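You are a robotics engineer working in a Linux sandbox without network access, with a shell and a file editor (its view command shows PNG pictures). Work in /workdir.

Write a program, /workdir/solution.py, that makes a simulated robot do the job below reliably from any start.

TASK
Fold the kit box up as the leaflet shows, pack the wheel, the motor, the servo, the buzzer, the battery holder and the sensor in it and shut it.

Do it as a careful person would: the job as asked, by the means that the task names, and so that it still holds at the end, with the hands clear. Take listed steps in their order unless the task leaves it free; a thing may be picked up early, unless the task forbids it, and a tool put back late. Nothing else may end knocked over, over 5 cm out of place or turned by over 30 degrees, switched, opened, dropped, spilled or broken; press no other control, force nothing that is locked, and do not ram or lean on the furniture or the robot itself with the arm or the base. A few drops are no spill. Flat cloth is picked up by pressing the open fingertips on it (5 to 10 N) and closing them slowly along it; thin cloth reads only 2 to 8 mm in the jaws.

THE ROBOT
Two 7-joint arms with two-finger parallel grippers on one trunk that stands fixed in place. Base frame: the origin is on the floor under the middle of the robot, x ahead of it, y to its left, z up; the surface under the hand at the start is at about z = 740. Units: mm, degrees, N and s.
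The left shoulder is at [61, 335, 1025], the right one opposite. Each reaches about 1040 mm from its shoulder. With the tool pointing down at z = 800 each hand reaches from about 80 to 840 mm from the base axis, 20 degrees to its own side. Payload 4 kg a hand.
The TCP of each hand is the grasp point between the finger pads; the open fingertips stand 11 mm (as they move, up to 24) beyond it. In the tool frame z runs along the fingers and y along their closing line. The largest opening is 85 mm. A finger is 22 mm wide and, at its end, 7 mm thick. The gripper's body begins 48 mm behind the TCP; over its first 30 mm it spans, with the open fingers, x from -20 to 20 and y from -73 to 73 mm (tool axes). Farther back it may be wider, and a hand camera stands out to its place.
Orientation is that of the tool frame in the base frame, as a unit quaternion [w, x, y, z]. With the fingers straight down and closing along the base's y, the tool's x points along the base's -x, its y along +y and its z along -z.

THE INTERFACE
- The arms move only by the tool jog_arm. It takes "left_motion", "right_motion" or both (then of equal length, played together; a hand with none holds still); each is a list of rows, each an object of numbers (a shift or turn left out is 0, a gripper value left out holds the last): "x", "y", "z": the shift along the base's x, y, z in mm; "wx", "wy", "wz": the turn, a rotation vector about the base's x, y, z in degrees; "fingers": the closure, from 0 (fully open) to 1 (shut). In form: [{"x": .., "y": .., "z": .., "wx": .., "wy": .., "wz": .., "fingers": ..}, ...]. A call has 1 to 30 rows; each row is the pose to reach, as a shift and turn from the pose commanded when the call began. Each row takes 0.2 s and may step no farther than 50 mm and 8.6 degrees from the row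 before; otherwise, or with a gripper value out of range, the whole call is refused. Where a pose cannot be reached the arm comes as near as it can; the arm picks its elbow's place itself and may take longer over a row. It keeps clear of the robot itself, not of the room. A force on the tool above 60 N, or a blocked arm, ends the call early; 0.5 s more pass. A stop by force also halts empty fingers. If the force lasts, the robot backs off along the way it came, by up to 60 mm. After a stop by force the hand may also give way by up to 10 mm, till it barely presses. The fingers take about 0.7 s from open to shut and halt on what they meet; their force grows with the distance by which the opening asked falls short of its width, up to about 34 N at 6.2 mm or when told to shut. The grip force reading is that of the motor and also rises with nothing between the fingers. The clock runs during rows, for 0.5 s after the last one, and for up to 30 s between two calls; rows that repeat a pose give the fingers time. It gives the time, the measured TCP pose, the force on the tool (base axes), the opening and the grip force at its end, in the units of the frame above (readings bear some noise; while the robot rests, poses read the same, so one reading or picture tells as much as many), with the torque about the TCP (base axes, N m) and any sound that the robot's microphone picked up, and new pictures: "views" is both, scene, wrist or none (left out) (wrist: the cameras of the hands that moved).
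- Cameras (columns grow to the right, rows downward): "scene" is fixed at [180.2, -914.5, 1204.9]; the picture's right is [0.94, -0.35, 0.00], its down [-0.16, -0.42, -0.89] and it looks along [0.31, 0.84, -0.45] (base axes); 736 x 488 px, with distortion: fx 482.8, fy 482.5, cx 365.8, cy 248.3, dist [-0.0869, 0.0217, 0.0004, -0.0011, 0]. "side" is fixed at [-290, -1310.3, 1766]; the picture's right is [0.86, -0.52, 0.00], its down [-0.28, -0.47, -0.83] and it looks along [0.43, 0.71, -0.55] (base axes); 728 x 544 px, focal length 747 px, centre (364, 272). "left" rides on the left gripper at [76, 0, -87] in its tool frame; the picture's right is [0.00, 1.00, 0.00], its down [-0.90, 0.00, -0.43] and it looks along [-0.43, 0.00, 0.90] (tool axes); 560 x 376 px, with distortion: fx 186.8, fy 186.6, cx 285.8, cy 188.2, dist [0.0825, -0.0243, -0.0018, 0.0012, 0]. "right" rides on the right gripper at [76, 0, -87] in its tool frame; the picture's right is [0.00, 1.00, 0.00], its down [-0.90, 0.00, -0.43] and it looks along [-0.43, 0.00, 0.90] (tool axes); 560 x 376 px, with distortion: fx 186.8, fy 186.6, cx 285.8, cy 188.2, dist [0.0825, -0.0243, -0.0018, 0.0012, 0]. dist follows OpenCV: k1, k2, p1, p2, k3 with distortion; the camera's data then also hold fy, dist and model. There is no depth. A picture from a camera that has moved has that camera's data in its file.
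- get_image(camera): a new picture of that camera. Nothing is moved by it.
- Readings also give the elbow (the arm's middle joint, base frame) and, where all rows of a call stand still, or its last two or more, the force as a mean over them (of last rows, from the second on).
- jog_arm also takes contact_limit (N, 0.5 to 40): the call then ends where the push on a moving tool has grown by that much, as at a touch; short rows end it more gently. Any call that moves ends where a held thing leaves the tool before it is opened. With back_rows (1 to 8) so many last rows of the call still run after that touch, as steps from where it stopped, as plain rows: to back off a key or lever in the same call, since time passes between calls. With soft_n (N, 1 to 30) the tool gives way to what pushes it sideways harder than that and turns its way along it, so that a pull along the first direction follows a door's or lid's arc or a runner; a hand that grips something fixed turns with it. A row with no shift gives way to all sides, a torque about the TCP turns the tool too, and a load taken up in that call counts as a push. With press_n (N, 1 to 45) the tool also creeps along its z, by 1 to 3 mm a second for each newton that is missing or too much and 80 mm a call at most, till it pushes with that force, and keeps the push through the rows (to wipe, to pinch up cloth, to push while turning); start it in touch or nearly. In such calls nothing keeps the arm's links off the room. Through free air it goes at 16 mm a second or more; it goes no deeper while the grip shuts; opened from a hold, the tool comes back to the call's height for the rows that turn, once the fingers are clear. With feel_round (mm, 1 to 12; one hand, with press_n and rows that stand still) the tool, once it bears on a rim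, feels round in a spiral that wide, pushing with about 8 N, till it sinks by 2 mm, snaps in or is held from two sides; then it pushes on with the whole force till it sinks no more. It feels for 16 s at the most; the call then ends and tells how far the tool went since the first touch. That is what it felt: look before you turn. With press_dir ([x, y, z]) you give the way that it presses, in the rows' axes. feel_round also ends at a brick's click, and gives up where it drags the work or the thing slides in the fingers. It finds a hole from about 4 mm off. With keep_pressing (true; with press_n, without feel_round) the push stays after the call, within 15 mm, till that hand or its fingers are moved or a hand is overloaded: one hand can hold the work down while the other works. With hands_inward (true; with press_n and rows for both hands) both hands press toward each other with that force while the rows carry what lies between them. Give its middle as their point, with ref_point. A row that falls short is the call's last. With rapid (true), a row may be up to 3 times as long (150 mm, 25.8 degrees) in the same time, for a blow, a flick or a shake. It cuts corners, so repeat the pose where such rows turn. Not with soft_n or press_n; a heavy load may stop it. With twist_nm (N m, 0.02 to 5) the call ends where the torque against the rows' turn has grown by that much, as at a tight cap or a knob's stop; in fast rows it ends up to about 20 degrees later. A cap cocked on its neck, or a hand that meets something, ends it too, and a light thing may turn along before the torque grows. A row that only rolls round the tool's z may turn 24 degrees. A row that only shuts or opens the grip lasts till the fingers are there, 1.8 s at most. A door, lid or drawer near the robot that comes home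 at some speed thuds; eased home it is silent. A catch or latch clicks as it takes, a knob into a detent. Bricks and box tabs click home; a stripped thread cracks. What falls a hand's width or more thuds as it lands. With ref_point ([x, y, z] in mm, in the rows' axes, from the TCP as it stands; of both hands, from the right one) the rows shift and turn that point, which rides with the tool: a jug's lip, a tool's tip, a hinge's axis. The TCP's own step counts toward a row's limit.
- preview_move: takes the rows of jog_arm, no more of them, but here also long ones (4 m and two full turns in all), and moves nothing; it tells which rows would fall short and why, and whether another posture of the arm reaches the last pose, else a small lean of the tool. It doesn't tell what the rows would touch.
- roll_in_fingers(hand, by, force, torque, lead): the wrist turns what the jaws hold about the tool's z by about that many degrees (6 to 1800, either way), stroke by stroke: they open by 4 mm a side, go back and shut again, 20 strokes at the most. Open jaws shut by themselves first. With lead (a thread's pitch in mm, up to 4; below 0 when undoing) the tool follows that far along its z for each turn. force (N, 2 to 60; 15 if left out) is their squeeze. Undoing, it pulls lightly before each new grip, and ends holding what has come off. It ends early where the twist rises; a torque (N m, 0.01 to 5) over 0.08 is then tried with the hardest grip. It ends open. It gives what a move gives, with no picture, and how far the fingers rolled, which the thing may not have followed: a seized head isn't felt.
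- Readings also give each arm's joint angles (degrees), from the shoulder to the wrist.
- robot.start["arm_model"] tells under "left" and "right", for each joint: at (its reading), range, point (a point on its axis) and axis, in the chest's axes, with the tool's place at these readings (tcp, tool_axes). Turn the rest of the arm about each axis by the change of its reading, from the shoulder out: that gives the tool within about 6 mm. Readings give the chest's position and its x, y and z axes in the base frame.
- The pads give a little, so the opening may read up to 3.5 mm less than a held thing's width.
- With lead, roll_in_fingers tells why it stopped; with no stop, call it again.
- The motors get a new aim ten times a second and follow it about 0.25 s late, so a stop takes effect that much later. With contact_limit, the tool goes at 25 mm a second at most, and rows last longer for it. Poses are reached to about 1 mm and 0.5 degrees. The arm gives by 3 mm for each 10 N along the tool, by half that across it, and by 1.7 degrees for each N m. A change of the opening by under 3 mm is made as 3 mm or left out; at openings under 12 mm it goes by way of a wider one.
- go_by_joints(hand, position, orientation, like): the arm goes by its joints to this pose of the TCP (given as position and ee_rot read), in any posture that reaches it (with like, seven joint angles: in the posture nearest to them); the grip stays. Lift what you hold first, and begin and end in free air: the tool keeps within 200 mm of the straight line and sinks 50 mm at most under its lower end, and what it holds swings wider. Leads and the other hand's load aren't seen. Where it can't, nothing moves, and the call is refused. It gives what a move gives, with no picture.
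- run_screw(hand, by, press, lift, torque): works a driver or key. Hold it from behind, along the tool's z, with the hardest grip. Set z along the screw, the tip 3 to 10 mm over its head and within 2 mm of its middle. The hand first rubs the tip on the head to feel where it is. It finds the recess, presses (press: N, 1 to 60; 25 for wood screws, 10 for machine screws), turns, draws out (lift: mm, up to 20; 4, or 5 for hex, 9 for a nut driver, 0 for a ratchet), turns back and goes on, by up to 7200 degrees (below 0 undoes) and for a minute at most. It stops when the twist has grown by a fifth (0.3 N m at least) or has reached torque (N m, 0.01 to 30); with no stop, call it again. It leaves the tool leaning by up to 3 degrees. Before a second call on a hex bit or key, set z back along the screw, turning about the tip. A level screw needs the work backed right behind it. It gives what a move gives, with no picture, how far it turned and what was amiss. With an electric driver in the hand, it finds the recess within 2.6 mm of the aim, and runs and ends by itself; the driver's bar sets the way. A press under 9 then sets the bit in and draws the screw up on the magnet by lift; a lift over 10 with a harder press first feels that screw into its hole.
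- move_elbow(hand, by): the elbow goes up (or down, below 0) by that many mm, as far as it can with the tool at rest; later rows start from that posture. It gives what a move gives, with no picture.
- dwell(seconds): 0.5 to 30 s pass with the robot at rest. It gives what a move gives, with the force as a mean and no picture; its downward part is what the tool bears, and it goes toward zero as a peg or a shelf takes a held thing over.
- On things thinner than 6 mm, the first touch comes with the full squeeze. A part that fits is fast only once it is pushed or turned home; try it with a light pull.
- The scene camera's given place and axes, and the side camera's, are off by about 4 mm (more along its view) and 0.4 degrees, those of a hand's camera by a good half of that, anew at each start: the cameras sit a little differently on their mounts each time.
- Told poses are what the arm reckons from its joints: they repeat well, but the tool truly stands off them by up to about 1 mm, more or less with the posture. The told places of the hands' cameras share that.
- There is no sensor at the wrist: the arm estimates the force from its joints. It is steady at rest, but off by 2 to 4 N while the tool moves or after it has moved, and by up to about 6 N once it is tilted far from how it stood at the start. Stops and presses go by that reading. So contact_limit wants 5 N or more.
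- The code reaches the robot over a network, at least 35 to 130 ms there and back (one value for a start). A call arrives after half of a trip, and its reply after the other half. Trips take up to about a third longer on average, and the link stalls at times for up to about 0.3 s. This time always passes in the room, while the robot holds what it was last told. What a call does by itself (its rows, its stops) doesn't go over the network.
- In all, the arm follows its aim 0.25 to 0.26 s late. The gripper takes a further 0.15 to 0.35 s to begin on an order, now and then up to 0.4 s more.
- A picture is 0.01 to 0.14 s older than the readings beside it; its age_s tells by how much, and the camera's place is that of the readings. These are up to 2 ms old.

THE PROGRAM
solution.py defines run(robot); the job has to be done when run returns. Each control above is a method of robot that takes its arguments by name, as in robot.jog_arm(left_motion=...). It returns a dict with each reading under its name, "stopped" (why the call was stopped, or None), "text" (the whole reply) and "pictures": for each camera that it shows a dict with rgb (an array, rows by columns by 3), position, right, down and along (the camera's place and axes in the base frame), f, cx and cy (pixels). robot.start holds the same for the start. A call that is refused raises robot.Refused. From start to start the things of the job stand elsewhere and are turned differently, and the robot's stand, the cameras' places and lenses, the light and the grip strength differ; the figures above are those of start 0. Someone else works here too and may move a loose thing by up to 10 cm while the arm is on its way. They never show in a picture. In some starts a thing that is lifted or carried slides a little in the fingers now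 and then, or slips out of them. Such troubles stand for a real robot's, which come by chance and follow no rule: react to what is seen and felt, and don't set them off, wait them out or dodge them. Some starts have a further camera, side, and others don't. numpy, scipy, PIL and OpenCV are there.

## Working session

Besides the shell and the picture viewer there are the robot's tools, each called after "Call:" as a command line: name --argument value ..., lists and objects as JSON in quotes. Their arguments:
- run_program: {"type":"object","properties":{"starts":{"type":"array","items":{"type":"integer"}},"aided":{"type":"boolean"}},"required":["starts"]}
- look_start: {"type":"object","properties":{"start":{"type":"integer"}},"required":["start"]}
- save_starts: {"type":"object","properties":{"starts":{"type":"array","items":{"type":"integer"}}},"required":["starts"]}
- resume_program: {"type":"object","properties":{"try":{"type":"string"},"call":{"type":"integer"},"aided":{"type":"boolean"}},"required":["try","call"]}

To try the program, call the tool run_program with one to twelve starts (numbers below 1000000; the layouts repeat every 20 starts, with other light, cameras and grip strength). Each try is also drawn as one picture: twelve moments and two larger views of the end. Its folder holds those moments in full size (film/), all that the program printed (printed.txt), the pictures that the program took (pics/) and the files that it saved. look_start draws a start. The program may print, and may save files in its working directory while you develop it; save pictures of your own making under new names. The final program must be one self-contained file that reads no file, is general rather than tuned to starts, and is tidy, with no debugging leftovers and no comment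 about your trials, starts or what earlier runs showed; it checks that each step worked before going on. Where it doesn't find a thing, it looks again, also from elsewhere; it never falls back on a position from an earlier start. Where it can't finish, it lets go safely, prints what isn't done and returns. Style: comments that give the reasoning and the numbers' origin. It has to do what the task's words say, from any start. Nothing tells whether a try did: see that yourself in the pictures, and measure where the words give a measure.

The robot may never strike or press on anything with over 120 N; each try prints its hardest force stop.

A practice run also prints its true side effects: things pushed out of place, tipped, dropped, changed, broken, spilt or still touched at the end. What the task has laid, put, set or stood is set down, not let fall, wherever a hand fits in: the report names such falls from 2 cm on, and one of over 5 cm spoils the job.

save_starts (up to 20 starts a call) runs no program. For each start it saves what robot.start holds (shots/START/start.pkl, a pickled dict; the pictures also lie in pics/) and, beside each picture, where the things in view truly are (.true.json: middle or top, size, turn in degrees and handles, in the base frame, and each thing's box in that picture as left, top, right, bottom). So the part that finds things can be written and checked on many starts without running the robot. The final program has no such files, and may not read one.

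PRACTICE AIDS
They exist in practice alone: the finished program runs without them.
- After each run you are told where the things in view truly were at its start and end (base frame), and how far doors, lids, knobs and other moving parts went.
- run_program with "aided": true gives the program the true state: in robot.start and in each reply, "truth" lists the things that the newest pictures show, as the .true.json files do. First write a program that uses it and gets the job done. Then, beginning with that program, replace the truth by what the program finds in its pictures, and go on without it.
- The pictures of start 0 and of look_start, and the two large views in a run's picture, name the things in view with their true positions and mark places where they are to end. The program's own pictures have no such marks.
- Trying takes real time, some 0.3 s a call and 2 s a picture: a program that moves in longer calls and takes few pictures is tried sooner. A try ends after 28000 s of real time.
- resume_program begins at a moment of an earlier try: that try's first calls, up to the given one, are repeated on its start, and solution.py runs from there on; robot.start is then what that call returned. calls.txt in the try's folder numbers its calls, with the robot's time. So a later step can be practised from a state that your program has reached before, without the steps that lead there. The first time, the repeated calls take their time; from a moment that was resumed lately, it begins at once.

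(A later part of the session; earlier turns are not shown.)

View /workdir/runs/112_start14303/film.png

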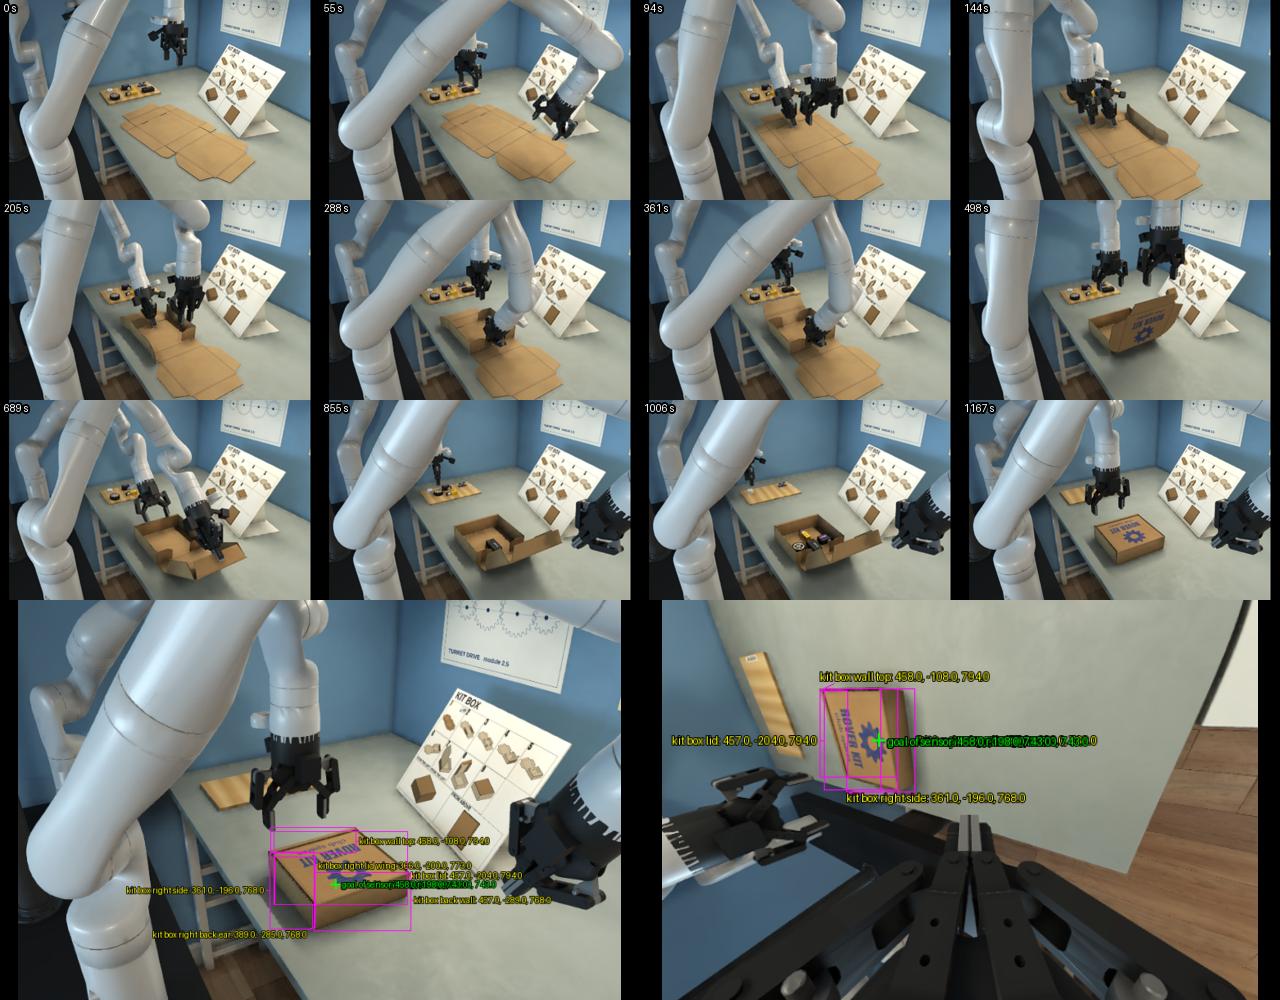

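```bash
cd /workdir && python - <<'E'
from PIL import Image
rows=[(14000,479,487),(14303,407,415),(14404,427,435)]
W=Image.new('RGB',(1120,376*3))
for i,(s,a,b) in enumerate(rows):
    for j,n in enumerate((a,b)):
        W.paste(Image.open(f'runs/112_start{s}/pics/{n}_left.png'),(560*j,376*i))
W.resize((896,902)).save('v/failgrips.png')
E
```

```text
(no output)
```

View /workdir/v/failgrips.png

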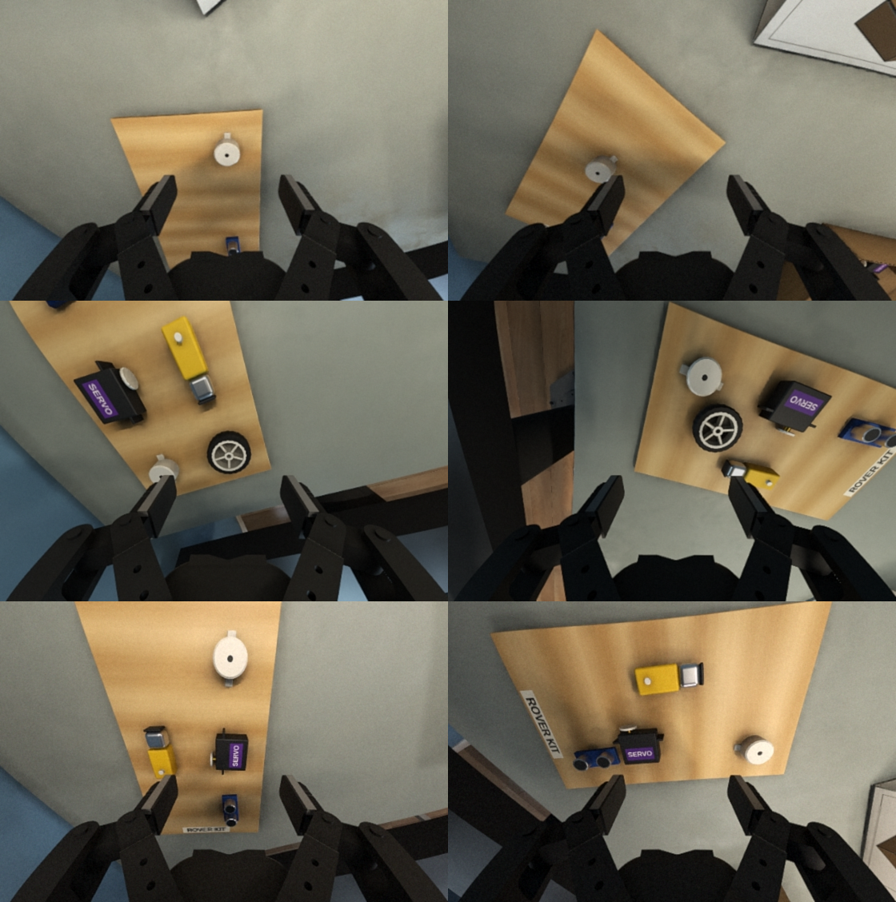

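```bash
cd /workdir && cat src/a_base.py src/d_parts.py src/g_run.py; grep -n -i 'trial\|start [0-9]\|run [0-9]\|debug\|todo\|open(\|pickle\|truth\|earlier' solution.py
```

```text
"""Folds the kit box as its leaflet shows, packs the six parts and shuts the lid.

Units are mm, degrees, N and s.  Most poses are given in the box frame: its origin is on the
table under the middle of the box's floor, Y points to the front wall (the one that rolls over),
X to the far side and Z up.
"""
import re
from contextlib import suppress
from functools import partial

import cv2
import numpy as np
from scipy import ndimage
from scipy.spatial.transform import Rotation

HANDS = ("left", "right")
TABLE = 740.0  # the table's height, from the task
EX, EY, EZ = np.eye(3)
TRIES = 3  # for each step


class GiveUp(Exception):
    """The job can't go on safely."""


# ---------------------------------------------------------------------------- geometry

def vec(*values):
    return np.array(values, float)


def unit(v):
    return v / np.linalg.norm(v, axis=-1, keepdims=True)


def sin(angle):
    return np.sin(np.radians(angle))


def cos(angle):
    return np.cos(np.radians(angle))


def wrap(angle, period=360):
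    return (angle + period / 2) % period - period / 2


def turn(axis, angle):
    """The matrix of a turn about a unit axis."""
    k = np.array([[0, -axis[2], axis[1]], [axis[2], 0, -axis[0]], [-axis[1], axis[0], 0]])
    return np.eye(3) + sin(angle) * k + (1 - cos(angle)) * k @ k


def turned(points, yaw):
    """Points of the plane, turned about its origin."""
    return points @ turn(EZ, yaw)[:2, :2].T


def from_rotvec(rotvec):
    return Rotation.from_rotvec(rotvec, degrees=True).as_matrix()


def to_rotvec(matrix):
    return Rotation.from_matrix(matrix).as_rotvec(degrees=True)


# ---------------------------------------------------------------------------- seeing the parts

BLACK, WHITE, STEEL = (45, 45, 45), (205, 205, 200), (140, 142, 145)
YELLOW, BLUE, PURPLE, RED = (205, 160, 25), (35, 55, 115), (85, 45, 120), (170, 45, 40)
LILAC, WOOD, GREY, SHADED_CARD = (160, 140, 175), (170, 130, 80), (130, 132, 122), (105, 75, 45)
# What a part may lie on: its height above the table, and its colour.
BOARD, BARE, FLOOR = (9.0, WOOD), (0.0, GREY), (2 * HALF, SHADED_CARD)


def block(x0, x1, y0, y1):
    return np.array([(x0, y0), (x1, y0), (x1, y1), (x0, y1)], float)


def disc(radius, x=0.0, y=0.0, step=15):
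    angles = np.arange(0, 360, step)
    return vec(x, y) + radius * np.stack([cos(angles), sin(angles)], 1)


class Part:
    """A part as upright prisms (outline, foot, top, colour), measured on rectified pictures.

    Its x runs along its long side.  `grips` gives its width between the jaws for each turn of the
    hand against it, the best first.  `slot` is its place and turn in the box frame.
    `least` lies half way between its own score in a picture and that of other things.
    """

    def __init__(self, name, prisms, grips, slot, least):
        self.name, self.prisms, self.grips, self.slot, self.least = name, prisms, grips, slot, least
        self.height = max(top for _, _, top, _ in prisms)
        self.outline = np.vstack([outline for outline, *_ in prisms])

    def rolled(self, angle):
        """The part as a fall may leave it: rolled about its x by a multiple of 90 degrees."""
        solids = [np.array([(*corner, z) for corner in outline for z in (foot, top)])
                  @ turn(EX, angle).T.round() for outline, foot, top, _ in self.prisms]
        low, high = np.vstack(solids).min(0), np.vstack(solids).max(0)
        solids = [np.float32(solid - vec(0, (low[1] + high[1]) / 2, low[2])) for solid in solids]
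        prisms = [(cv2.convexHull(solid[:, :2].copy())[:, 0], solid[:, 2].min(), solid[:, 2].max(),
                   prism[3]) for solid, prism in zip(solids, self.prisms)]
        grips = {grip: np.ptp(turned(np.vstack(solids)[:, :2], -grip)[:, 1])
                 for grip in (self.grips if angle == 180 else (0, 90))}
        # Its other sides are plainer, so that other things score up to 0.65.
        return Part(self.name, prisms, grips, self.slot, least=0.66)

    def drawn(self, yaw, ground, cell, eye):
        """A picture in the plane of the part's top, and a weight that spans it and 6 mm more.

        The eye's place counts from the middle of the part's foot.
        """
        fine, half = 4, int(48 / cell)
        image = np.full(((2 * half + 1) * fine,) * 2 + (3,), ground, np.uint8)
        covered = np.zeros(image.shape[:2], np.uint8)
        layers = []
        for outline, foot, top, colour in self.prisms:
            corners = turned(outline, yaw)
            layers += [(z, corners, [c * (1 if z == top else 0.65) for c in colour])
                       for z in np.linspace(top, foot, 1 + int((top - foot) / 2))]
        for z, corners, colour in sorted(layers, key=lambda layer: layer[0]):
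            corners = corners + (eye[:2] - corners) * (self.height - z) / (eye[2] - z)
            corners = np.round((corners / cell + half + 0.5) * fine - 0.5).astype(np.int32)
            cv2.fillPoly(image, [corners], colour)
            cv2.fillPoly(covered, [corners], 1)
        outside, inside = (cv2.distanceTransform(mask, cv2.DIST_L2, 3) * cell / fine
                           for mask in (1 - covered, covered))
        # Shadows and neighbours spoil the rim, so the part's own markings count for more.
        weight = 0.45 * (outside < 6) + 0.55 * (inside > 2)
        image, weight = (cv2.resize(a.astype(np.float32), (2 * half + 1,) * 2,
                                    interpolation=cv2.INTER_AREA) for a in (image, weight))
        return tones(cv2.GaussianBlur(image, (0, 0), 0.7)), weight / weight.sum()


# The slots leave room for the fingers beside each part, and for the lid's wings and flap along the
# walls.  The back row is filled first, so that no part is carried over another, and in each row
# the middle, where the fingers need the neighbours' places.
PARTS = [
    Part("battery holder",
         [(block(-31, 31, -17, 17), 0, 17, BLACK), (block(-22, 5, -7.5, -2.5), 17, 17, STEEL),
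          (block(17, 26, 5.5, 10), 17, 18, RED)],
         grips={0: 34, 90: 62}, slot=(0, -38, 90), least=0.55),
    Part("wheel",
         [(disc(25), 0, 18, BLACK), (disc(19.5), 0, 18, WHITE), (disc(17), 18, 18, (70, 60, 50))]
         + [(turned(block(0, 18, -1, 1), yaw), 18, 18, WHITE) for yaw in range(0, 360, 72)]
         + [(disc(5), 18, 18, WHITE), (disc(2), 0, 18, BLACK)],
         grips=dict.fromkeys((0, 90, 45, 135), 50), slot=(-54, -24, 0), least=0.6),
    Part("servo",
         [(block(-16.5, 0.5, 19, 21), 2, 18, WHITE), (block(-27, 27, 5.5, 8), 0, 19, BLACK),
          (block(-20, 20, -21, 15), 0, 20, BLACK), (block(-15, 15, -15, -1), 20, 20, PURPLE),
          (block(-13, 13, -10.5, -5.5), 20, 20, LILAC)],
         grips={0: 42, 90: 54}, slot=(53, -26, 0), least=0.6),
    Part("motor",
         [(block(24, 29, -9, 9), 2, 17, BLACK), (block(7, 25, -10, 10), 1, 18, STEEL),
          (block(-30, 7, -11, 11), 0, 19, YELLOW), (disc(2.7, -19), 19, 23, WHITE)],
         grips={0: 22, 90: 60}, slot=(4, 37, 90), least=0.65),
    Part("buzzer",
         [(block(-22, 22, -3.5, 3.5), 0, 2, WHITE), (disc(15), 0, 18, WHITE),
          (disc(2.5), 18, 18, BLACK)],
         grips=dict.fromkeys((0, 45, 135, 90), 30), slot=(-42, 46, 90), least=0.65),
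    Part("sensor",
         [(block(-24, 24, -11, 11), 0, 5, BLUE)]
         + [prism for x in (-13, 13)
            for prism in ((disc(8, x), 5, 18, STEEL), (disc(6.5, x), 18, 18, BLACK))],
         grips={0: 22, 90: 48}, slot=(47, 44, 90), least=0.5),
]


def tones(rgb):
    """Lightness and two hues on a log scale, where exposure and colour cast are mere offsets.

    The hues weigh more, as shade changes them less.
    """
    return np.log(rgb + 30) @ np.float32([[0.33, 1.8, -1.8], [0.33, 0, 3.6], [0.33, -1.8, -1.8]])


def correlation(image, pattern, weight):
    """The weighted, normalised correlation of a pattern with each place of an image."""
    def summed(values, kernel):
        return cv2.filter2D(values, -1, kernel, borderType=cv2.BORDER_REPLICATE)
    pattern = pattern - (pattern * weight[..., None]).sum((0, 1))
    contrast = (pattern ** 2 * weight[..., None]).sum()
    product = sum(summed(image[..., k], pattern[..., k] * weight) for k in range(3))
    spread = summed((image ** 2).sum(2), weight) - (summed(image, weight) ** 2).sum(2)
    # A faint likeness, as of a stain or a shadow, is to count for little.
    return product / np.sqrt(contrast * np.maximum(spread, 0.5 * contrast))


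class Sighting:
    """Where a part seems to lie; `merit` is above 0 where it looks like enough to itself."""

    def __init__(self, part, score, place, yaw, ground):
        self.merit, self.place, self.yaw, self.ground = score - part.least, place, yaw, ground
        self.shape, self.outline = part, place + turned(part.outline, yaw)


def match_part(part, view, mount, middle, reach, cell, yaws, ground, taken=(), count=1):
    """The best matches within `reach` of a place, in the view rectified at the part's top."""
    z, cells = TABLE + ground[0] + part.height, int((reach + 48) / cell)
    steps = cell * np.arange(-cells, cells + 1)
    x, y = np.meshgrid(middle[0] + steps, middle[1] + steps)
    pixels = view.project(np.stack([x, y, np.full(x.shape, z)], -1), mount)
    image = tones(sample(view.rgb, pixels))
    eye = view.mounted(mount)[0] - vec(*middle, TABLE + ground[0])
    scores = np.array([correlation(image, *part.drawn(yaw, ground[1], cell, eye)) for yaw in yaws])
    within = view.holds(pixels, 12) & ~view.shows_hand(pixels)
    # What shows nearer than x = 200 is the robot's own stand, beyond the table's edge.
    within &= (np.hypot(x - middle[0], y - middle[1]) <= reach) & (x > 200)
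    for place in taken:
        within &= np.hypot(x - place[0], y - place[1]) > 22  # the least that two parts lie apart
    best, found = np.where(within, scores.max(0), -1), []
    for _ in range(count):
        at = np.unravel_index(best.argmax(), best.shape)
        yaw = yaws[scores[:, at[0], at[1]].argmax()]
        found.append(Sighting(part, best[at], vec(x[at], y[at]), yaw, ground))
        best[np.hypot(x - x[at], y - y[at]) < 25] = -1
    return found


def spot_part(part, view, mount, middle, reach, box, taken=()):
    """Looks for a part coarsely all round a place, then finely where it looks likeliest."""
    def grounds(place):
        return [FLOOR] if (abs(box.local(place)) < 90).all() else [BOARD, BARE]

    def matches(place, reach, cell, yaws, count=1):
        found = [seen for ground in grounds(place) for seen in
                 match_part(part, view, mount, place, reach, cell, yaws, ground, taken, count)]
        return sorted(found, key=lambda seen: -seen.merit)[:count]
    # The ends of most parts look alike from afar, so both ways round are tried again.
    steps = np.r_[-15:16:5, 165:196:5]
    seen = max((matches(seen.place, 16, 1.2, seen.yaw + steps)[0]
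                for seen in matches(middle, reach, 2.5, range(0, 360, 15), 3)),
               key=lambda seen: seen.merit)
    return match_part(part, view, mount, seen.place, 2, 0.7, seen.yaw + np.arange(-3, 4),
                      seen.ground, taken)[0]
# ---------------------------------------------------------------------------- the job


class Job(Packer):
    def steps(self):
        """Yields each step's name, what does it, and what tells whether it has worked.

        The angles looked for are those to which the creases spring back.
        """
        def seen_from(side, goal):
            return lambda: self.folded([self.overview(side)], goal)

        def seen_in_profile(goal):
            return lambda: self.folded([self.view_from("left", 0, 150, 170, 0)], goal)
        sides = {1: "far", -1: "near"}
        yield "finding the box", self.find, lambda: self.room is not None
        yield ("finding the box with the left camera", self.aim_left_camera,
               lambda: self.look([self.arms.view("left")]) > TRUE_FIT)
        yield "making room", self.make_room, lambda: self.lies_at("right", *self.room)
        for s, name in sides.items():
            yield (f"the {name} side", partial(self.fold_side, s),
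                   seen_from("right", {("side", s): 86}))
        for e, end, side in ((-1, "back", "right"), (1, "front", "left")):
            for s, name in sides.items():
                yield (f"the {name} {end} ear", partial(self.turn_ear_in, s, e),
                       seen_from(side, {("ear", s, e): 90}))
        yield "the front wall", self.raise_front, seen_in_profile({"front": 48})
        yield "creasing its top", self.crease_roll, seen_in_profile({"front": 30, "top": 53})
        yield "rolling and locking it", self.roll_front, self.front_locked
        yield "the back wall and lid", self.raise_back, self.lid_stands
        yield "moving the box", self.shift_box, lambda: self.lies_at("left", *self.wing_room())
        for s, name in sides.items():
            yield (f"the lid's {name} wing", partial(self.fold_wing, s),
                   partial(self.wing_is_square, s))
        yield ("the lid's flap", self.turn_flap,
               lambda: self.folded([self.view_from("right", 0, -240, 280, 0)], {"flap": 60}))
        for part in PARTS:
            yield (f"packing the {part.name}", partial(self.pack, part),
                   partial(self.lies_packed, part))
        yield ("keeping all six parts in", self.pack_strays,
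               lambda: all(map(self.lies_packed, PARTS)))
        yield "shutting the lid", self.shut_lid, self.is_shut

    def free_hands(self):
        """The working hand goes first, so that the box is still held as it draws back."""
        for side in sorted(HANDS, key=lambda side: side in self.arms.holding):
            with suppress(Mishap):
                self.arms.free(side)
            with suppress(Mishap):
                self.arms.lift(side, max(TABLE + 150 - self.arms.aim[side].position[2], 0))

    def do(self, name, action, check):
        for _ in range(TRIES):
            try:
                action()
            except Mishap as mishap:
                print("Freeing the hands:", mishap)
                self.free_hands()
            with suppress(Mishap):
                if check():
                    return
                print(f"Not yet right: {name}.")
                # The next try takes a new hold, and so begins with a new look.
                self.release()
        raise GiveUp(f"it hasn't worked in {TRIES} tries")


def run(robot):
    job = Job(robot)
    steps = list(job.steps())
    for index, (name, action, check) in enumerate(steps):
        try:
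            job.do(name, action, check)
        except GiveUp as reason:
            job.free_hands()
            print(f"Stopped at {name}: {reason}.")
            print("Not done:", "; ".join(step[0] for step in steps[index:]))
            return
    print("The box is folded, packed and shut.")
1379:            # An earlier try has left the edge in the air, where it is seen less surely.
1511:            # An earlier try has left the lid over the box.
```

Call:
run_program --starts '[16006,16107,16208,16309,16410,16511,16617,16718,16801,16913,17014,17116]'

```text
start 16006: the program ran to its end; ended at 1158 s after 505 calls; force stops 0; side effects: none; picture: runs/113_start16006/film.png
truly, at the start (base frame, mm): kit box middle [454.0, -112.0, 741.0], turned -158.0 degrees; wheel middle [541.0, 137.0, 758.0], turned 157.0 degrees; kit box inside top [454.0, -113.0, 743.0], turned -158.0 degrees; motor middle [575.0, 222.0, 760.0], turned -111.0 degrees; servo middle [503.0, 254.0, 759.0], turned -116.0 degrees; buzzer middle [464.0, 171.0, 758.0], turned -118.0 degrees; battery holder middle [614.0, 311.0, 758.0], turned -115.0 degrees; sensor middle [540.0, 342.0, 758.0], turned -110.0 degrees; kit box front wall middle [410.0, -2.0, 741.0], turned to -0.0 degrees (shut 90.0, open 0.0); kit box wall top middle [398.0, 26.0, 741.0], turned to -0.0 degrees (shut 90.0, open 0.0); kit box inner wall middle [387.0, 53.0, 741.0], turned to -0.0 degrees (shut 90.0, open 0.0); kit box right front ear middle [296.0, -48.0, 741.0], turned to -0.0 degrees (shut 90.0, open 0.0); kit box right side middle [339.0, -157.0, 741.0], turned to 0.0 degrees (shut 90.0, open 0.0); kit box left front ear middle [524.0, 43.0, 741.0], turned to -0.0 degrees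 (shut 90.0, open 0.0); goods board middle [542.0, 246.0, 744.0], turned 157.0 degrees; kit box left side middle [568.0, -66.0, 741.0], turned to 0.0 degrees (shut 90.0, open 0.0)
truly, at the end (base frame, mm): kit box middle [459.0, -199.0, 741.0], turned -180.0 degrees; wheel middle [405.0, -223.0, 752.0], turned 143.0 degrees; kit box inside top [459.0, -201.0, 743.0], turned -180.0 degrees; motor middle [463.0, -159.0, 754.0], turned -90.0 degrees; servo middle [512.0, -224.0, 753.0], turned -180.0 degrees; buzzer middle [416.0, -154.0, 752.0], turned -90.0 degrees; battery holder middle [460.0, -237.0, 752.0], turned -90.0 degrees; sensor middle [505.0, -155.0, 752.0], turned -90.0 degrees; kit box right lid wing middle [368.0, -203.0, 773.0], turned to 93.2 degrees (shut 90.0, open 0.0); kit box right side middle [362.0, -199.0, 768.0], turned to 89.7 degrees (shut 90.0, open 0.0); kit box lid middle [459.0, -206.0, 794.0], turned to 92.9 degrees (shut 90.0, open 0.0); kit box right back ear middle [392.0, -288.0, 768.0], turned to 89.5 degrees (shut 90.0, open 0.0); kit box right front ear middle [391.0, -111.0, 768.0], turned to 89.6 degrees (shut 90.0, open 0.0); kit box wall top middle [458.0, -110.0, 794.0], turned to 94.0 degrees (shut 90.0, open 0.0); kit box back wall middle [459.0, -292.0, 768.0], turned to 87.7 degrees (shut 90.0, open 0.0); kit box lid flap middle [458.0, -119.0, 771.0], turned to 86.9 degrees (shut 90.0, open 0.0)
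truly, parts that move: kit box front wall turns from 90 (shut) to 0 (open) degrees: -0 at the start, -0 to 90.6 on the way, 89.5 at the end; kit box wall top turns from 90 (shut) to 0 (open) degrees: -0 at the start, -0.2 to 97.7 on the way, 94 at the end; kit box inner wall turns from 90 (shut) to 0 (open) degrees: -0 at the start, -0.6 to 108.9 on the way, 85.2 at the end; kit box right front ear turns from 90 (shut) to 0 (open) degrees: -0 at the start, -36.2 to 156.3 on the way, 89.6 at the end; kit box right side turns from 90 (shut) to 0 (open) degrees: 0 at the start, 0 to 148.8 on the way, 89.7 at the end; kit box left front ear turns from 90 (shut) to 0 (open) degrees: -0 at the start, -48.6 to 156.1 on the way, 89.6 at the end; kit box left side turns from 90 (shut) to 0 (open) degrees: 0 at the start, 0 to 152.1 on the way, 89.8 at the end; kit box back wall turns from 90 (shut) to 0 (open) degrees: -0 at the start, -0 to 90.5 on the way, 87.7 at the end
The box is folded, packed and shut.

start 16107: the program ran to its end; ended at 1153 s after 489 calls; force stops 0; side effects: none; picture: runs/113_start16107/film.png
truly, at the start (base frame, mm): kit box middle [488.0, -133.0, 741.0], turned -162.0 degrees; wheel middle [500.0, 175.0, 758.0], turned 168.0 degrees; kit box inside top [489.0, -134.0, 743.0], turned -162.0 degrees; motor middle [517.0, 265.0, 760.0], turned -100.0 degrees; servo middle [439.0, 282.0, 759.0], turned -105.0 degrees; buzzer middle [417.0, 193.0, 758.0], turned -107.0 degrees; battery holder middle [537.0, 360.0, 758.0], turned -104.0 degrees; sensor middle [458.0, 376.0, 758.0], turned -99.0 degrees; kit box front wall middle [451.0, -20.0, 741.0], turned to -0.0 degrees (shut 90.0, open 0.0); kit box wall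 top middle [442.0, 8.0, 741.0], turned to -0.0 degrees (shut 90.0, open 0.0); kit box inner wall middle [432.0, 36.0, 741.0], turned to -0.0 degrees (shut 90.0, open 0.0); kit box right front ear middle [335.0, -60.0, 741.0], turned to -0.0 degrees (shut 90.0, open 0.0); kit box left front ear middle [568.0, 18.0, 741.0], turned to -0.0 degrees (shut 90.0, open 0.0); kit box right side middle [372.0, -171.0, 741.0], turned to 0.0 degrees (shut 90.0, open 0.0); kit box left side middle [605.0, -94.0, 741.0], turned to 0.0 degrees (shut 90.0, open 0.0); goods board middle [479.0, 282.0, 744.0], turned 168.0 degrees
truly, at the end (base frame, mm): kit box middle [459.0, -196.0, 741.0], turned 180.0 degrees; wheel middle [404.0, -221.0, 752.0], turned -146.0 degrees; kit box inside top [459.0, -198.0, 743.0], turned 180.0 degrees; motor middle [462.0, -158.0, 754.0], turned -90.0 degrees; servo middle [512.0, -223.0, 753.0], turned 179.0 degrees; buzzer middle [417.0, -149.0, 752.0], turned -90.0 degrees; battery holder middle [460.0, -238.0, 752.0], turned -91.0 degrees; sensor middle [505.0, -154.0, 752.0], turned -91.0 degrees; kit box right lid wing middle [366.0, -200.0, 773.0], turned to 88.0 degrees (shut 90.0, open 0.0); kit box right side middle [362.0, -196.0, 768.0], turned to 89.4 degrees (shut 90.0, open 0.0); kit box lid middle [459.0, -204.0, 794.0], turned to 92.9 degrees (shut 90.0, open 0.0); kit box right back ear middle [391.0, -284.0, 768.0], turned to 89.5 degrees (shut 90.0, open 0.0); kit box right front ear middle [392.0, -108.0, 768.0], turned to 89.6 degrees (shut 90.0, open 0.0); kit box wall top middle [460.0, -108.0, 794.0], turned to 90.8 degrees (shut 90.0, open 0.0); kit box back wall middle [458.0, -289.0, 768.0], turned to 87.7 degrees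 (shut 90.0, open 0.0); kit box lid flap middle [460.0, -116.0, 771.0], turned to 86.9 degrees (shut 90.0, open 0.0)
truly, parts that move: kit box front wall turns from 90 (shut) to 0 (open) degrees: -0 at the start, -0 to 90.6 on the way, 89.5 at the end; kit box wall top turns from 90 (shut) to 0 (open) degrees: -0 at the start, -0 to 98.5 on the way, 90.8 at the end; kit box inner wall turns from 90 (shut) to 0 (open) degrees: -0 at the start, -0 to 108.8 on the way, 88.4 at the end; kit box right front ear turns from 90 (shut) to 0 (open) degrees: -0 at the start, -32.1 to 156.2 on the way, 89.6 at the end; kit box left front ear turns from 90 (shut) to 0 (open) degrees: -0 at the start, -46.1 to 155.9 on the way, 89.6 at the end; kit box right side turns from 90 (shut) to 0 (open) degrees: 0 at the start, 0 to 147.9 on the way, 89.4 at the end; kit box left side turns from 90 (shut) to 0 (open) degrees: 0 at the start, 0 to 151.5 on the way, 89.3 at the end; kit box back wall turns from 90 (shut) to 0 (open) degrees: -0 at the start, -0 to 90.5 on the way, 87.7 at the end
The box is folded, packed and shut.

start 16208: the program ran to its end; ended at 1128 s after 486 calls; force stops 0; side effects: none; picture: runs/113_start16208/film.png
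truly, at the start (base frame, mm): kit box middle [527.0, -113.0, 741.0], turned -175.0 degrees; wheel middle [414.0, 268.0, 758.0], turned 69.0 degrees; kit box inside top [528.0, -115.0, 743.0], turned -175.0 degrees; motor middle [500.0, 237.0, 760.0], turned 161.0 degrees; servo middle [528.0, 311.0, 759.0], turned 156.0 degrees; buzzer middle [443.0, 346.0, 758.0], turned 154.0 degrees; battery holder middle [590.0, 204.0, 758.0], turned 157.0 degrees; sensor middle [618.0, 278.0, 758.0], turned 162.0 degrees; kit box right side middle [405.0, -123.0, 741.0], turned to 0.0 degrees (shut 90.0, open 0.0); kit box right front ear middle [395.0, -6.0, 741.0], turned to -0.0 degrees (shut 90.0, open 0.0); kit box front wall middle [518.0, 5.0, 741.0], turned to -0.0 degrees (shut 90.0, open 0.0); kit box wall top middle [515.0, 35.0, 741.0], turned to -0.0 degrees (shut 90.0, open 0.0); kit box inner wall middle [513.0, 64.0, 741.0], turned to -0.0 degrees (shut 90.0, open 0.0); goods board middle [522.0, 272.0, 744.0], turned 69.0 degrees; kit box right back ear middle [414.0, -240.0, 741.0], turned to 0.0 degrees (shut 90.0, open 0.0); kit box back wall middle [537.0, -231.0, 741.0], turned to -0.0 degrees (shut 90.0, open 0.0)
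truly, at the end (base frame, mm): kit box middle [458.0, -199.0, 741.0], turned 180.0 degrees; wheel middle [403.0, -223.0, 752.0], turned -35.0 degrees; kit box inside top [458.0, -201.0, 743.0], turned 180.0 degrees; motor middle [463.0, -160.0, 754.0], turned 90.0 degrees; servo middle [511.0, -225.0, 753.0], turned 180.0 degrees; battery holder middle [459.0, -238.0, 752.0], turned 90.0 degrees; sensor middle [506.0, -156.0, 752.0], turned 90.0 degrees; kit box right lid wing middle [366.0, -203.0, 773.0], turned to 91.7 degrees (shut 90.0, open 0.0); kit box right side middle [361.0, -199.0, 768.0], turned to 89.5 degrees (shut 90.0, open 0.0); kit box lid middle [458.0, -206.0, 794.0], turned to 92.9 degrees (shut 90.0, open 0.0); kit box right back ear middle [390.0, -288.0, 768.0], turned to 89.5 degrees (shut 90.0, open 0.0); kit box right front ear middle [390.0, -111.0, 768.0], turned to 89.6 degrees (shut 90.0, open 0.0); kit box wall top middle [458.0, -111.0, 794.0], turned to 92.7 degrees (shut 90.0, open 0.0); kit box back wall middle [458.0, -292.0, 768.0], turned to 87.6 degrees (shut 90.0, open 0.0); kit box lid flap middle [458.0, -119.0, 771.0], turned to 86.9 degrees (shut 90.0, open 0.0); kit box inner wall middle [458.0, -114.0, 768.0], turned to 86.5 degrees (shut 90.0, open 0.0)
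truly, parts that move: kit box right side turns from 90 (shut) to 0 (open) degrees: 0 at the start, 0 to 147.9 on the way, 89.5 at the end; kit box right front ear turns from 90 (shut) to 0 (open) degrees: -0 at the start, -32.3 to 155.9 on the way, 89.6 at the end; kit box front wall turns from 90 (shut) to 0 (open) degrees: -0 at the start, -0 to 90.6 on the way, 89.5 at the end; kit box wall top turns from 90 (shut) to 0 (open) degrees: -0 at the start, -0 to 98.5 on the way, 92.7 at the end; kit box inner wall turns from 90 (shut) to 0 (open) degrees: -0 at the start, -0.4 to 109.4 on the way, 86.5 at the end; kit box right back ear turns from 90 (shut) to 0 (open) degrees: 0 at the start, -32.3 to 156.3 on the way, 89.5 at the end; kit box back wall turns from 90 (shut) to 0 (open) degrees: -0 at the start, -0 to 90.5 on the way, 87.6 at the end; kit box left back ear turns from 90 (shut) to 0 (open) degrees: 0 at the start, -42.4 to 156.3 on the way, 89.5 at the end
The box is folded, packed and shut.

start 16309: the program ran to its end; ended at 1097 s after 488 calls; force stops 0; side effects: none; picture: runs/113_start16309/film.png
truly, at the start (base frame, mm): kit box middle [462.0, -133.0, 741.0], turned 175.0 degrees; wheel middle [343.0, 239.0, 758.0], turned 80.0 degrees; kit box inside top [462.0, -135.0, 743.0], turned 175.0 degrees; motor middle [433.0, 225.0, 760.0], turned 172.0 degrees; servo middle [448.0, 303.0, 759.0], turned 167.0 degrees; buzzer middle [358.0, 322.0, 758.0], turned 165.0 degrees; battery holder middle [528.0, 207.0, 758.0], turned 168.0 degrees; sensor middle [543.0, 286.0, 758.0], turned 173.0 degrees; kit box front wall middle [472.0, -15.0, 741.0], turned to -0.0 degrees (shut 90.0, open 0.0); kit box wall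 top middle [475.0, 14.0, 741.0], turned to -0.0 degrees (shut 90.0, open 0.0); kit box inner wall middle [478.0, 44.0, 741.0], turned to -0.0 degrees (shut 90.0, open 0.0); kit box right front ear middle [350.0, -5.0, 741.0], turned to -0.0 degrees (shut 90.0, open 0.0); kit box left front ear middle [595.0, -27.0, 741.0], turned to -0.0 degrees (shut 90.0, open 0.0); kit box right side middle [339.0, -123.0, 741.0], turned to 0.0 degrees (shut 90.0, open 0.0); kit box left side middle [585.0, -144.0, 741.0], turned to 0.0 degrees (shut 90.0, open 0.0); box leaflet middle [750.0, -75.0, 873.0], turned -96.0 degrees
truly, at the end (base frame, mm): kit box middle [457.0, -201.0, 741.0], turned 179.0 degrees; wheel middle [402.0, -224.0, 752.0], turned 34.0 degrees; kit box inside top [457.0, -203.0, 743.0], turned 179.0 degrees; motor middle [461.0, -165.0, 754.0], turned 89.0 degrees; servo middle [511.0, -228.0, 753.0], turned 178.0 degrees; buzzer middle [416.0, -154.0, 752.0], turned 87.0 degrees; battery holder middle [456.0, -243.0, 752.0], turned 89.0 degrees; sensor middle [505.0, -158.0, 752.0], turned 89.0 degrees; kit box right lid wing middle [365.0, -203.0, 773.0], turned to 90.6 degrees (shut 90.0, open 0.0); kit box right side middle [360.0, -199.0, 768.0], turned to 89.6 degrees (shut 90.0, open 0.0); kit box lid middle [457.0, -208.0, 794.0], turned to 92.9 degrees (shut 90.0, open 0.0); kit box right back ear middle [388.0, -288.0, 768.0], turned to 89.5 degrees (shut 90.0, open 0.0); kit box right front ear middle [391.0, -111.0, 768.0], turned to 89.6 degrees (shut 90.0, open 0.0); kit box wall top middle [458.0, -112.0, 794.0], turned to 93.4 degrees (shut 90.0, open 0.0); kit box back wall middle [455.0, -293.0, 768.0], turned to 87.6 degrees (shut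 90.0, open 0.0); kit box lid flap middle [458.0, -121.0, 771.0], turned to 86.9 degrees (shut 90.0, open 0.0)
truly, parts that move: kit box front wall turns from 90 (shut) to 0 (open) degrees: -0 at the start, -0 to 90.6 on the way, 89.5 at the end; kit box wall top turns from 90 (shut) to 0 (open) degrees: -0 at the start, -0 to 98.3 on the way, 93.4 at the end; kit box inner wall turns from 90 (shut) to 0 (open) degrees: -0 at the start, -0.4 to 109.4 on the way, 85.8 at the end; kit box right front ear turns from 90 (shut) to 0 (open) degrees: -0 at the start, -32.1 to 156.1 on the way, 89.6 at the end; kit box left front ear turns from 90 (shut) to 0 (open) degrees: -0 at the start, -52.3 to 156.7 on the way, 89.6 at the end; kit box right side turns from 90 (shut) to 0 (open) degrees: 0 at the start, 0 to 147.9 on the way, 89.6 at the end; kit box left side turns from 90 (shut) to 0 (open) degrees: 0 at the start, 0 to 153.2 on the way, 89.7 at the end; kit box back wall turns from 90 (shut) to 0 (open) degrees: -0 at the start, -0 to 90.5 on the way, 87.6 at the end
The box is folded, packed and shut.

start 16410: the program ran to its end; ended at 1126 s after 484 calls; force stops 0; side effects: none; picture: runs/113_start16410/film.png
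truly, at the start (base frame, mm): kit box middle [521.0, -98.0, 741.0], turned 179.0 degrees; wheel middle [602.0, 301.0, 758.0], turned -77.0 degrees; kit box inside top [521.0, -100.0, 743.0], turned 179.0 degrees; motor middle [513.0, 278.0, 760.0], turned 15.0 degrees; servo middle [531.0, 201.0, 759.0], turned 10.0 degrees; buzzer middle [621.0, 219.0, 758.0], turned 8.0 degrees; battery holder middle [419.0, 256.0, 758.0], turned 11.0 degrees; sensor middle [438.0, 178.0, 758.0], turned 16.0 degrees; goods board middle [514.0, 237.0, 744.0], turned -77.0 degrees; kit box right front ear middle [401.0, 22.0, 741.0], turned to -0.0 degrees (shut 90.0, open 0.0); kit box right side middle [398.0, -95.0, 741.0], turned to 0.0 degrees (shut 90.0, open 0.0); kit box inner wall middle [526.0, 79.0, 741.0], turned to -0.0 degrees (shut 90.0, open 0.0); kit box front wall middle [524.0, 20.0, 741.0], turned to -0.0 degrees (shut 90.0, open 0.0); kit box wall top middle [525.0, 50.0, 741.0], turned to -0.0 degrees (shut 90.0, open 0.0); kit box right back ear middle [395.0, -213.0, 741.0], turned to 0.0 degrees (shut 90.0, open 0.0); kit box back wall middle [518.0, -216.0, 741.0], turned to -0.0 degrees (shut 90.0, open 0.0)
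truly, at the end (base frame, mm): kit box middle [461.0, -198.0, 741.0], turned 180.0 degrees; wheel middle [407.0, -222.0, 752.0], turned -103.0 degrees; kit box inside top [461.0, -200.0, 743.0], turned 180.0 degrees; motor middle [466.0, -159.0, 754.0], turned -90.0 degrees; servo middle [514.0, -225.0, 753.0], turned 1.0 degrees; buzzer middle [419.0, -151.0, 752.0], turned -87.0 degrees; battery holder middle [461.0, -236.0, 752.0], turned -89.0 degrees; sensor middle [510.0, -156.0, 752.0], turned -90.0 degrees; kit box right lid wing middle [370.0, -202.0, 773.0], turned to 92.9 degrees (shut 90.0, open 0.0); kit box right side middle [364.0, -198.0, 768.0], turned to 89.5 degrees (shut 90.0, open 0.0); kit box lid middle [461.0, -205.0, 794.0], turned to 93.0 degrees (shut 90.0, open 0.0); kit box right back ear middle [393.0, -286.0, 768.0], turned to 89.5 degrees (shut 90.0, open 0.0); kit box right front ear middle [393.0, -109.0, 768.0], turned to 89.6 degrees (shut 90.0, open 0.0); kit box back wall middle [461.0, -291.0, 768.0], turned to 87.7 degrees (shut 90.0, open 0.0); kit box wall top middle [461.0, -109.0, 794.0], turned to 92.0 degrees (shut 90.0, open 0.0); kit box lid flap middle [461.0, -118.0, 771.0], turned to 86.8 degrees (shut 90.0, open 0.0)
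truly, parts that move: kit box right front ear turns from 90 (shut) to 0 (open) degrees: -0 at the start, -30.2 to 156.4 on the way, 89.6 at the end; kit box right side turns from 90 (shut) to 0 (open) degrees: 0 at the start, 0 to 147.5 on the way, 89.5 at the end; kit box inner wall turns from 90 (shut) to 0 (open) degrees: -0 at the start, -0.5 to 108.3 on the way, 87.3 at the end; kit box front wall turns from 90 (shut) to 0 (open) degrees: -0 at the start, -0 to 90.6 on the way, 89.5 at the end; kit box wall top turns from 90 (shut) to 0 (open) degrees: -0 at the start, -0 to 98.3 on the way, 92 at the end; kit box right back ear turns from 90 (shut) to 0 (open) degrees: 0 at the start, -30.2 to 156.1 on the way, 89.5 at the end; kit box back wall turns from 90 (shut) to 0 (open) degrees: -0 at the start, -0 to 90.5 on the way, 87.7 at the end; kit box left back ear turns from 90 (shut) to 0 (open) degrees: 0 at the start, -46.3 to 155.7 on the way, 89.5 at the end
The sensor has slipped out of the fingers.
The box is folded, packed and shut.

start 16511: the program ran to its end; ended at 1144 s after 487 calls; force stops 0; side effects: none; picture: runs/113_start16511/film.png
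truly, at the start (base frame, mm): kit box middle [477.0, -133.0, 741.0], turned 159.0 degrees; wheel middle [500.0, 188.0, 758.0], turned 130.0 degrees; kit box inside top [476.0, -135.0, 743.0], turned 159.0 degrees; motor middle [570.0, 248.0, 760.0], turned -138.0 degrees; servo middle [519.0, 309.0, 759.0], turned -143.0 degrees; buzzer middle [447.0, 253.0, 758.0], turned -145.0 degrees; battery holder middle [644.0, 310.0, 758.0], turned -142.0 degrees; sensor middle [593.0, 371.0, 758.0], turned -137.0 degrees; kit box right side middle [362.0, -90.0, 741.0], turned to 0.0 degrees (shut 90.0, open 0.0); kit box right front ear middle [404.0, 20.0, 741.0], turned to -0.0 degrees (shut 90.0, open 0.0); kit box front wall middle [519.0, -23.0, 741.0], turned to -0.0 degrees (shut 90.0, open 0.0); kit box wall top middle [530.0, 5.0, 741.0], turned to -0.0 degrees (shut 90.0, open 0.0); kit box right back ear middle [320.0, -199.0, 741.0], turned to 0.0 degrees (shut 90.0, open 0.0); kit box inner wall middle [540.0, 32.0, 741.0], turned to -0.0 degrees (shut 90.0, open 0.0); goods board middle [551.0, 284.0, 744.0], turned 130.0 degrees; kit box back wall middle [435.0, -244.0, 741.0], turned to -0.0 degrees (shut 90.0, open 0.0)
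truly, at the end (base frame, mm): kit box middle [460.0, -198.0, 741.0], turned -180.0 degrees; wheel middle [406.0, -222.0, 752.0], turned 145.0 degrees; kit box inside top [460.0, -200.0, 743.0], turned -180.0 degrees; motor middle [464.0, -163.0, 754.0], turned 90.0 degrees; servo middle [513.0, -224.0, 753.0], turned -179.0 degrees; buzzer middle [418.0, -152.0, 752.0], turned 88.0 degrees; battery holder middle [461.0, -239.0, 752.0], turned 90.0 degrees; sensor middle [507.0, -154.0, 752.0], turned -90.0 degrees; kit box right lid wing middle [368.0, -202.0, 772.0], turned to 89.6 degrees (shut 90.0, open 0.0); kit box right side middle [364.0, -198.0, 768.0], turned to 89.5 degrees (shut 90.0, open 0.0); kit box lid middle [460.0, -205.0, 793.0], turned to 93.2 degrees (shut 90.0, open 0.0); kit box right back ear middle [393.0, -287.0, 768.0], turned to 89.5 degrees (shut 90.0, open 0.0); kit box right front ear middle [393.0, -110.0, 768.0], turned to 89.6 degrees (shut 90.0, open 0.0); kit box wall top middle [460.0, -110.0, 794.0], turned to 92.0 degrees (shut 90.0, open 0.0); kit box back wall middle [460.0, -291.0, 768.0], turned to 87.7 degrees (shut 90.0, open 0.0); kit box lid flap middle [460.0, -118.0, 770.0], turned to 86.6 degrees (shut 90.0, open 0.0)
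truly, parts that move: kit box right side turns from 90 (shut) to 0 (open) degrees: 0 at the start, 0 to 147.5 on the way, 89.5 at the end; kit box right front ear turns from 90 (shut) to 0 (open) degrees: -0 at the start, -30.2 to 156.3 on the way, 89.6 at the end; kit box front wall turns from 90 (shut) to 0 (open) degrees: -0 at the start, -0 to 90.5 on the way, 89.5 at the end; kit box wall top turns from 90 (shut) to 0 (open) degrees: -0 at the start, -0 to 98.3 on the way, 92 at the end; kit box right back ear turns from 90 (shut) to 0 (open) degrees: 0 at the start, -30.1 to 155.9 on the way, 89.5 at the end; kit box inner wall turns from 90 (shut) to 0 (open) degrees: -0 at the start, -0.3 to 109.2 on the way, 87.3 at the end; kit box back wall turns from 90 (shut) to 0 (open) degrees: -0 at the start, -0 to 90.5 on the way, 87.7 at the end; kit box left back ear turns from 90 (shut) to 0 (open) degrees: 0 at the start, -56.9 to 155.7 on the way, 89.5 at the end
The box is folded, packed and shut.

start 16617: the program ran to its end; ended at 1133 s after 506 calls; force stops 0; side effects: none; picture: runs/113_start16617/film.png
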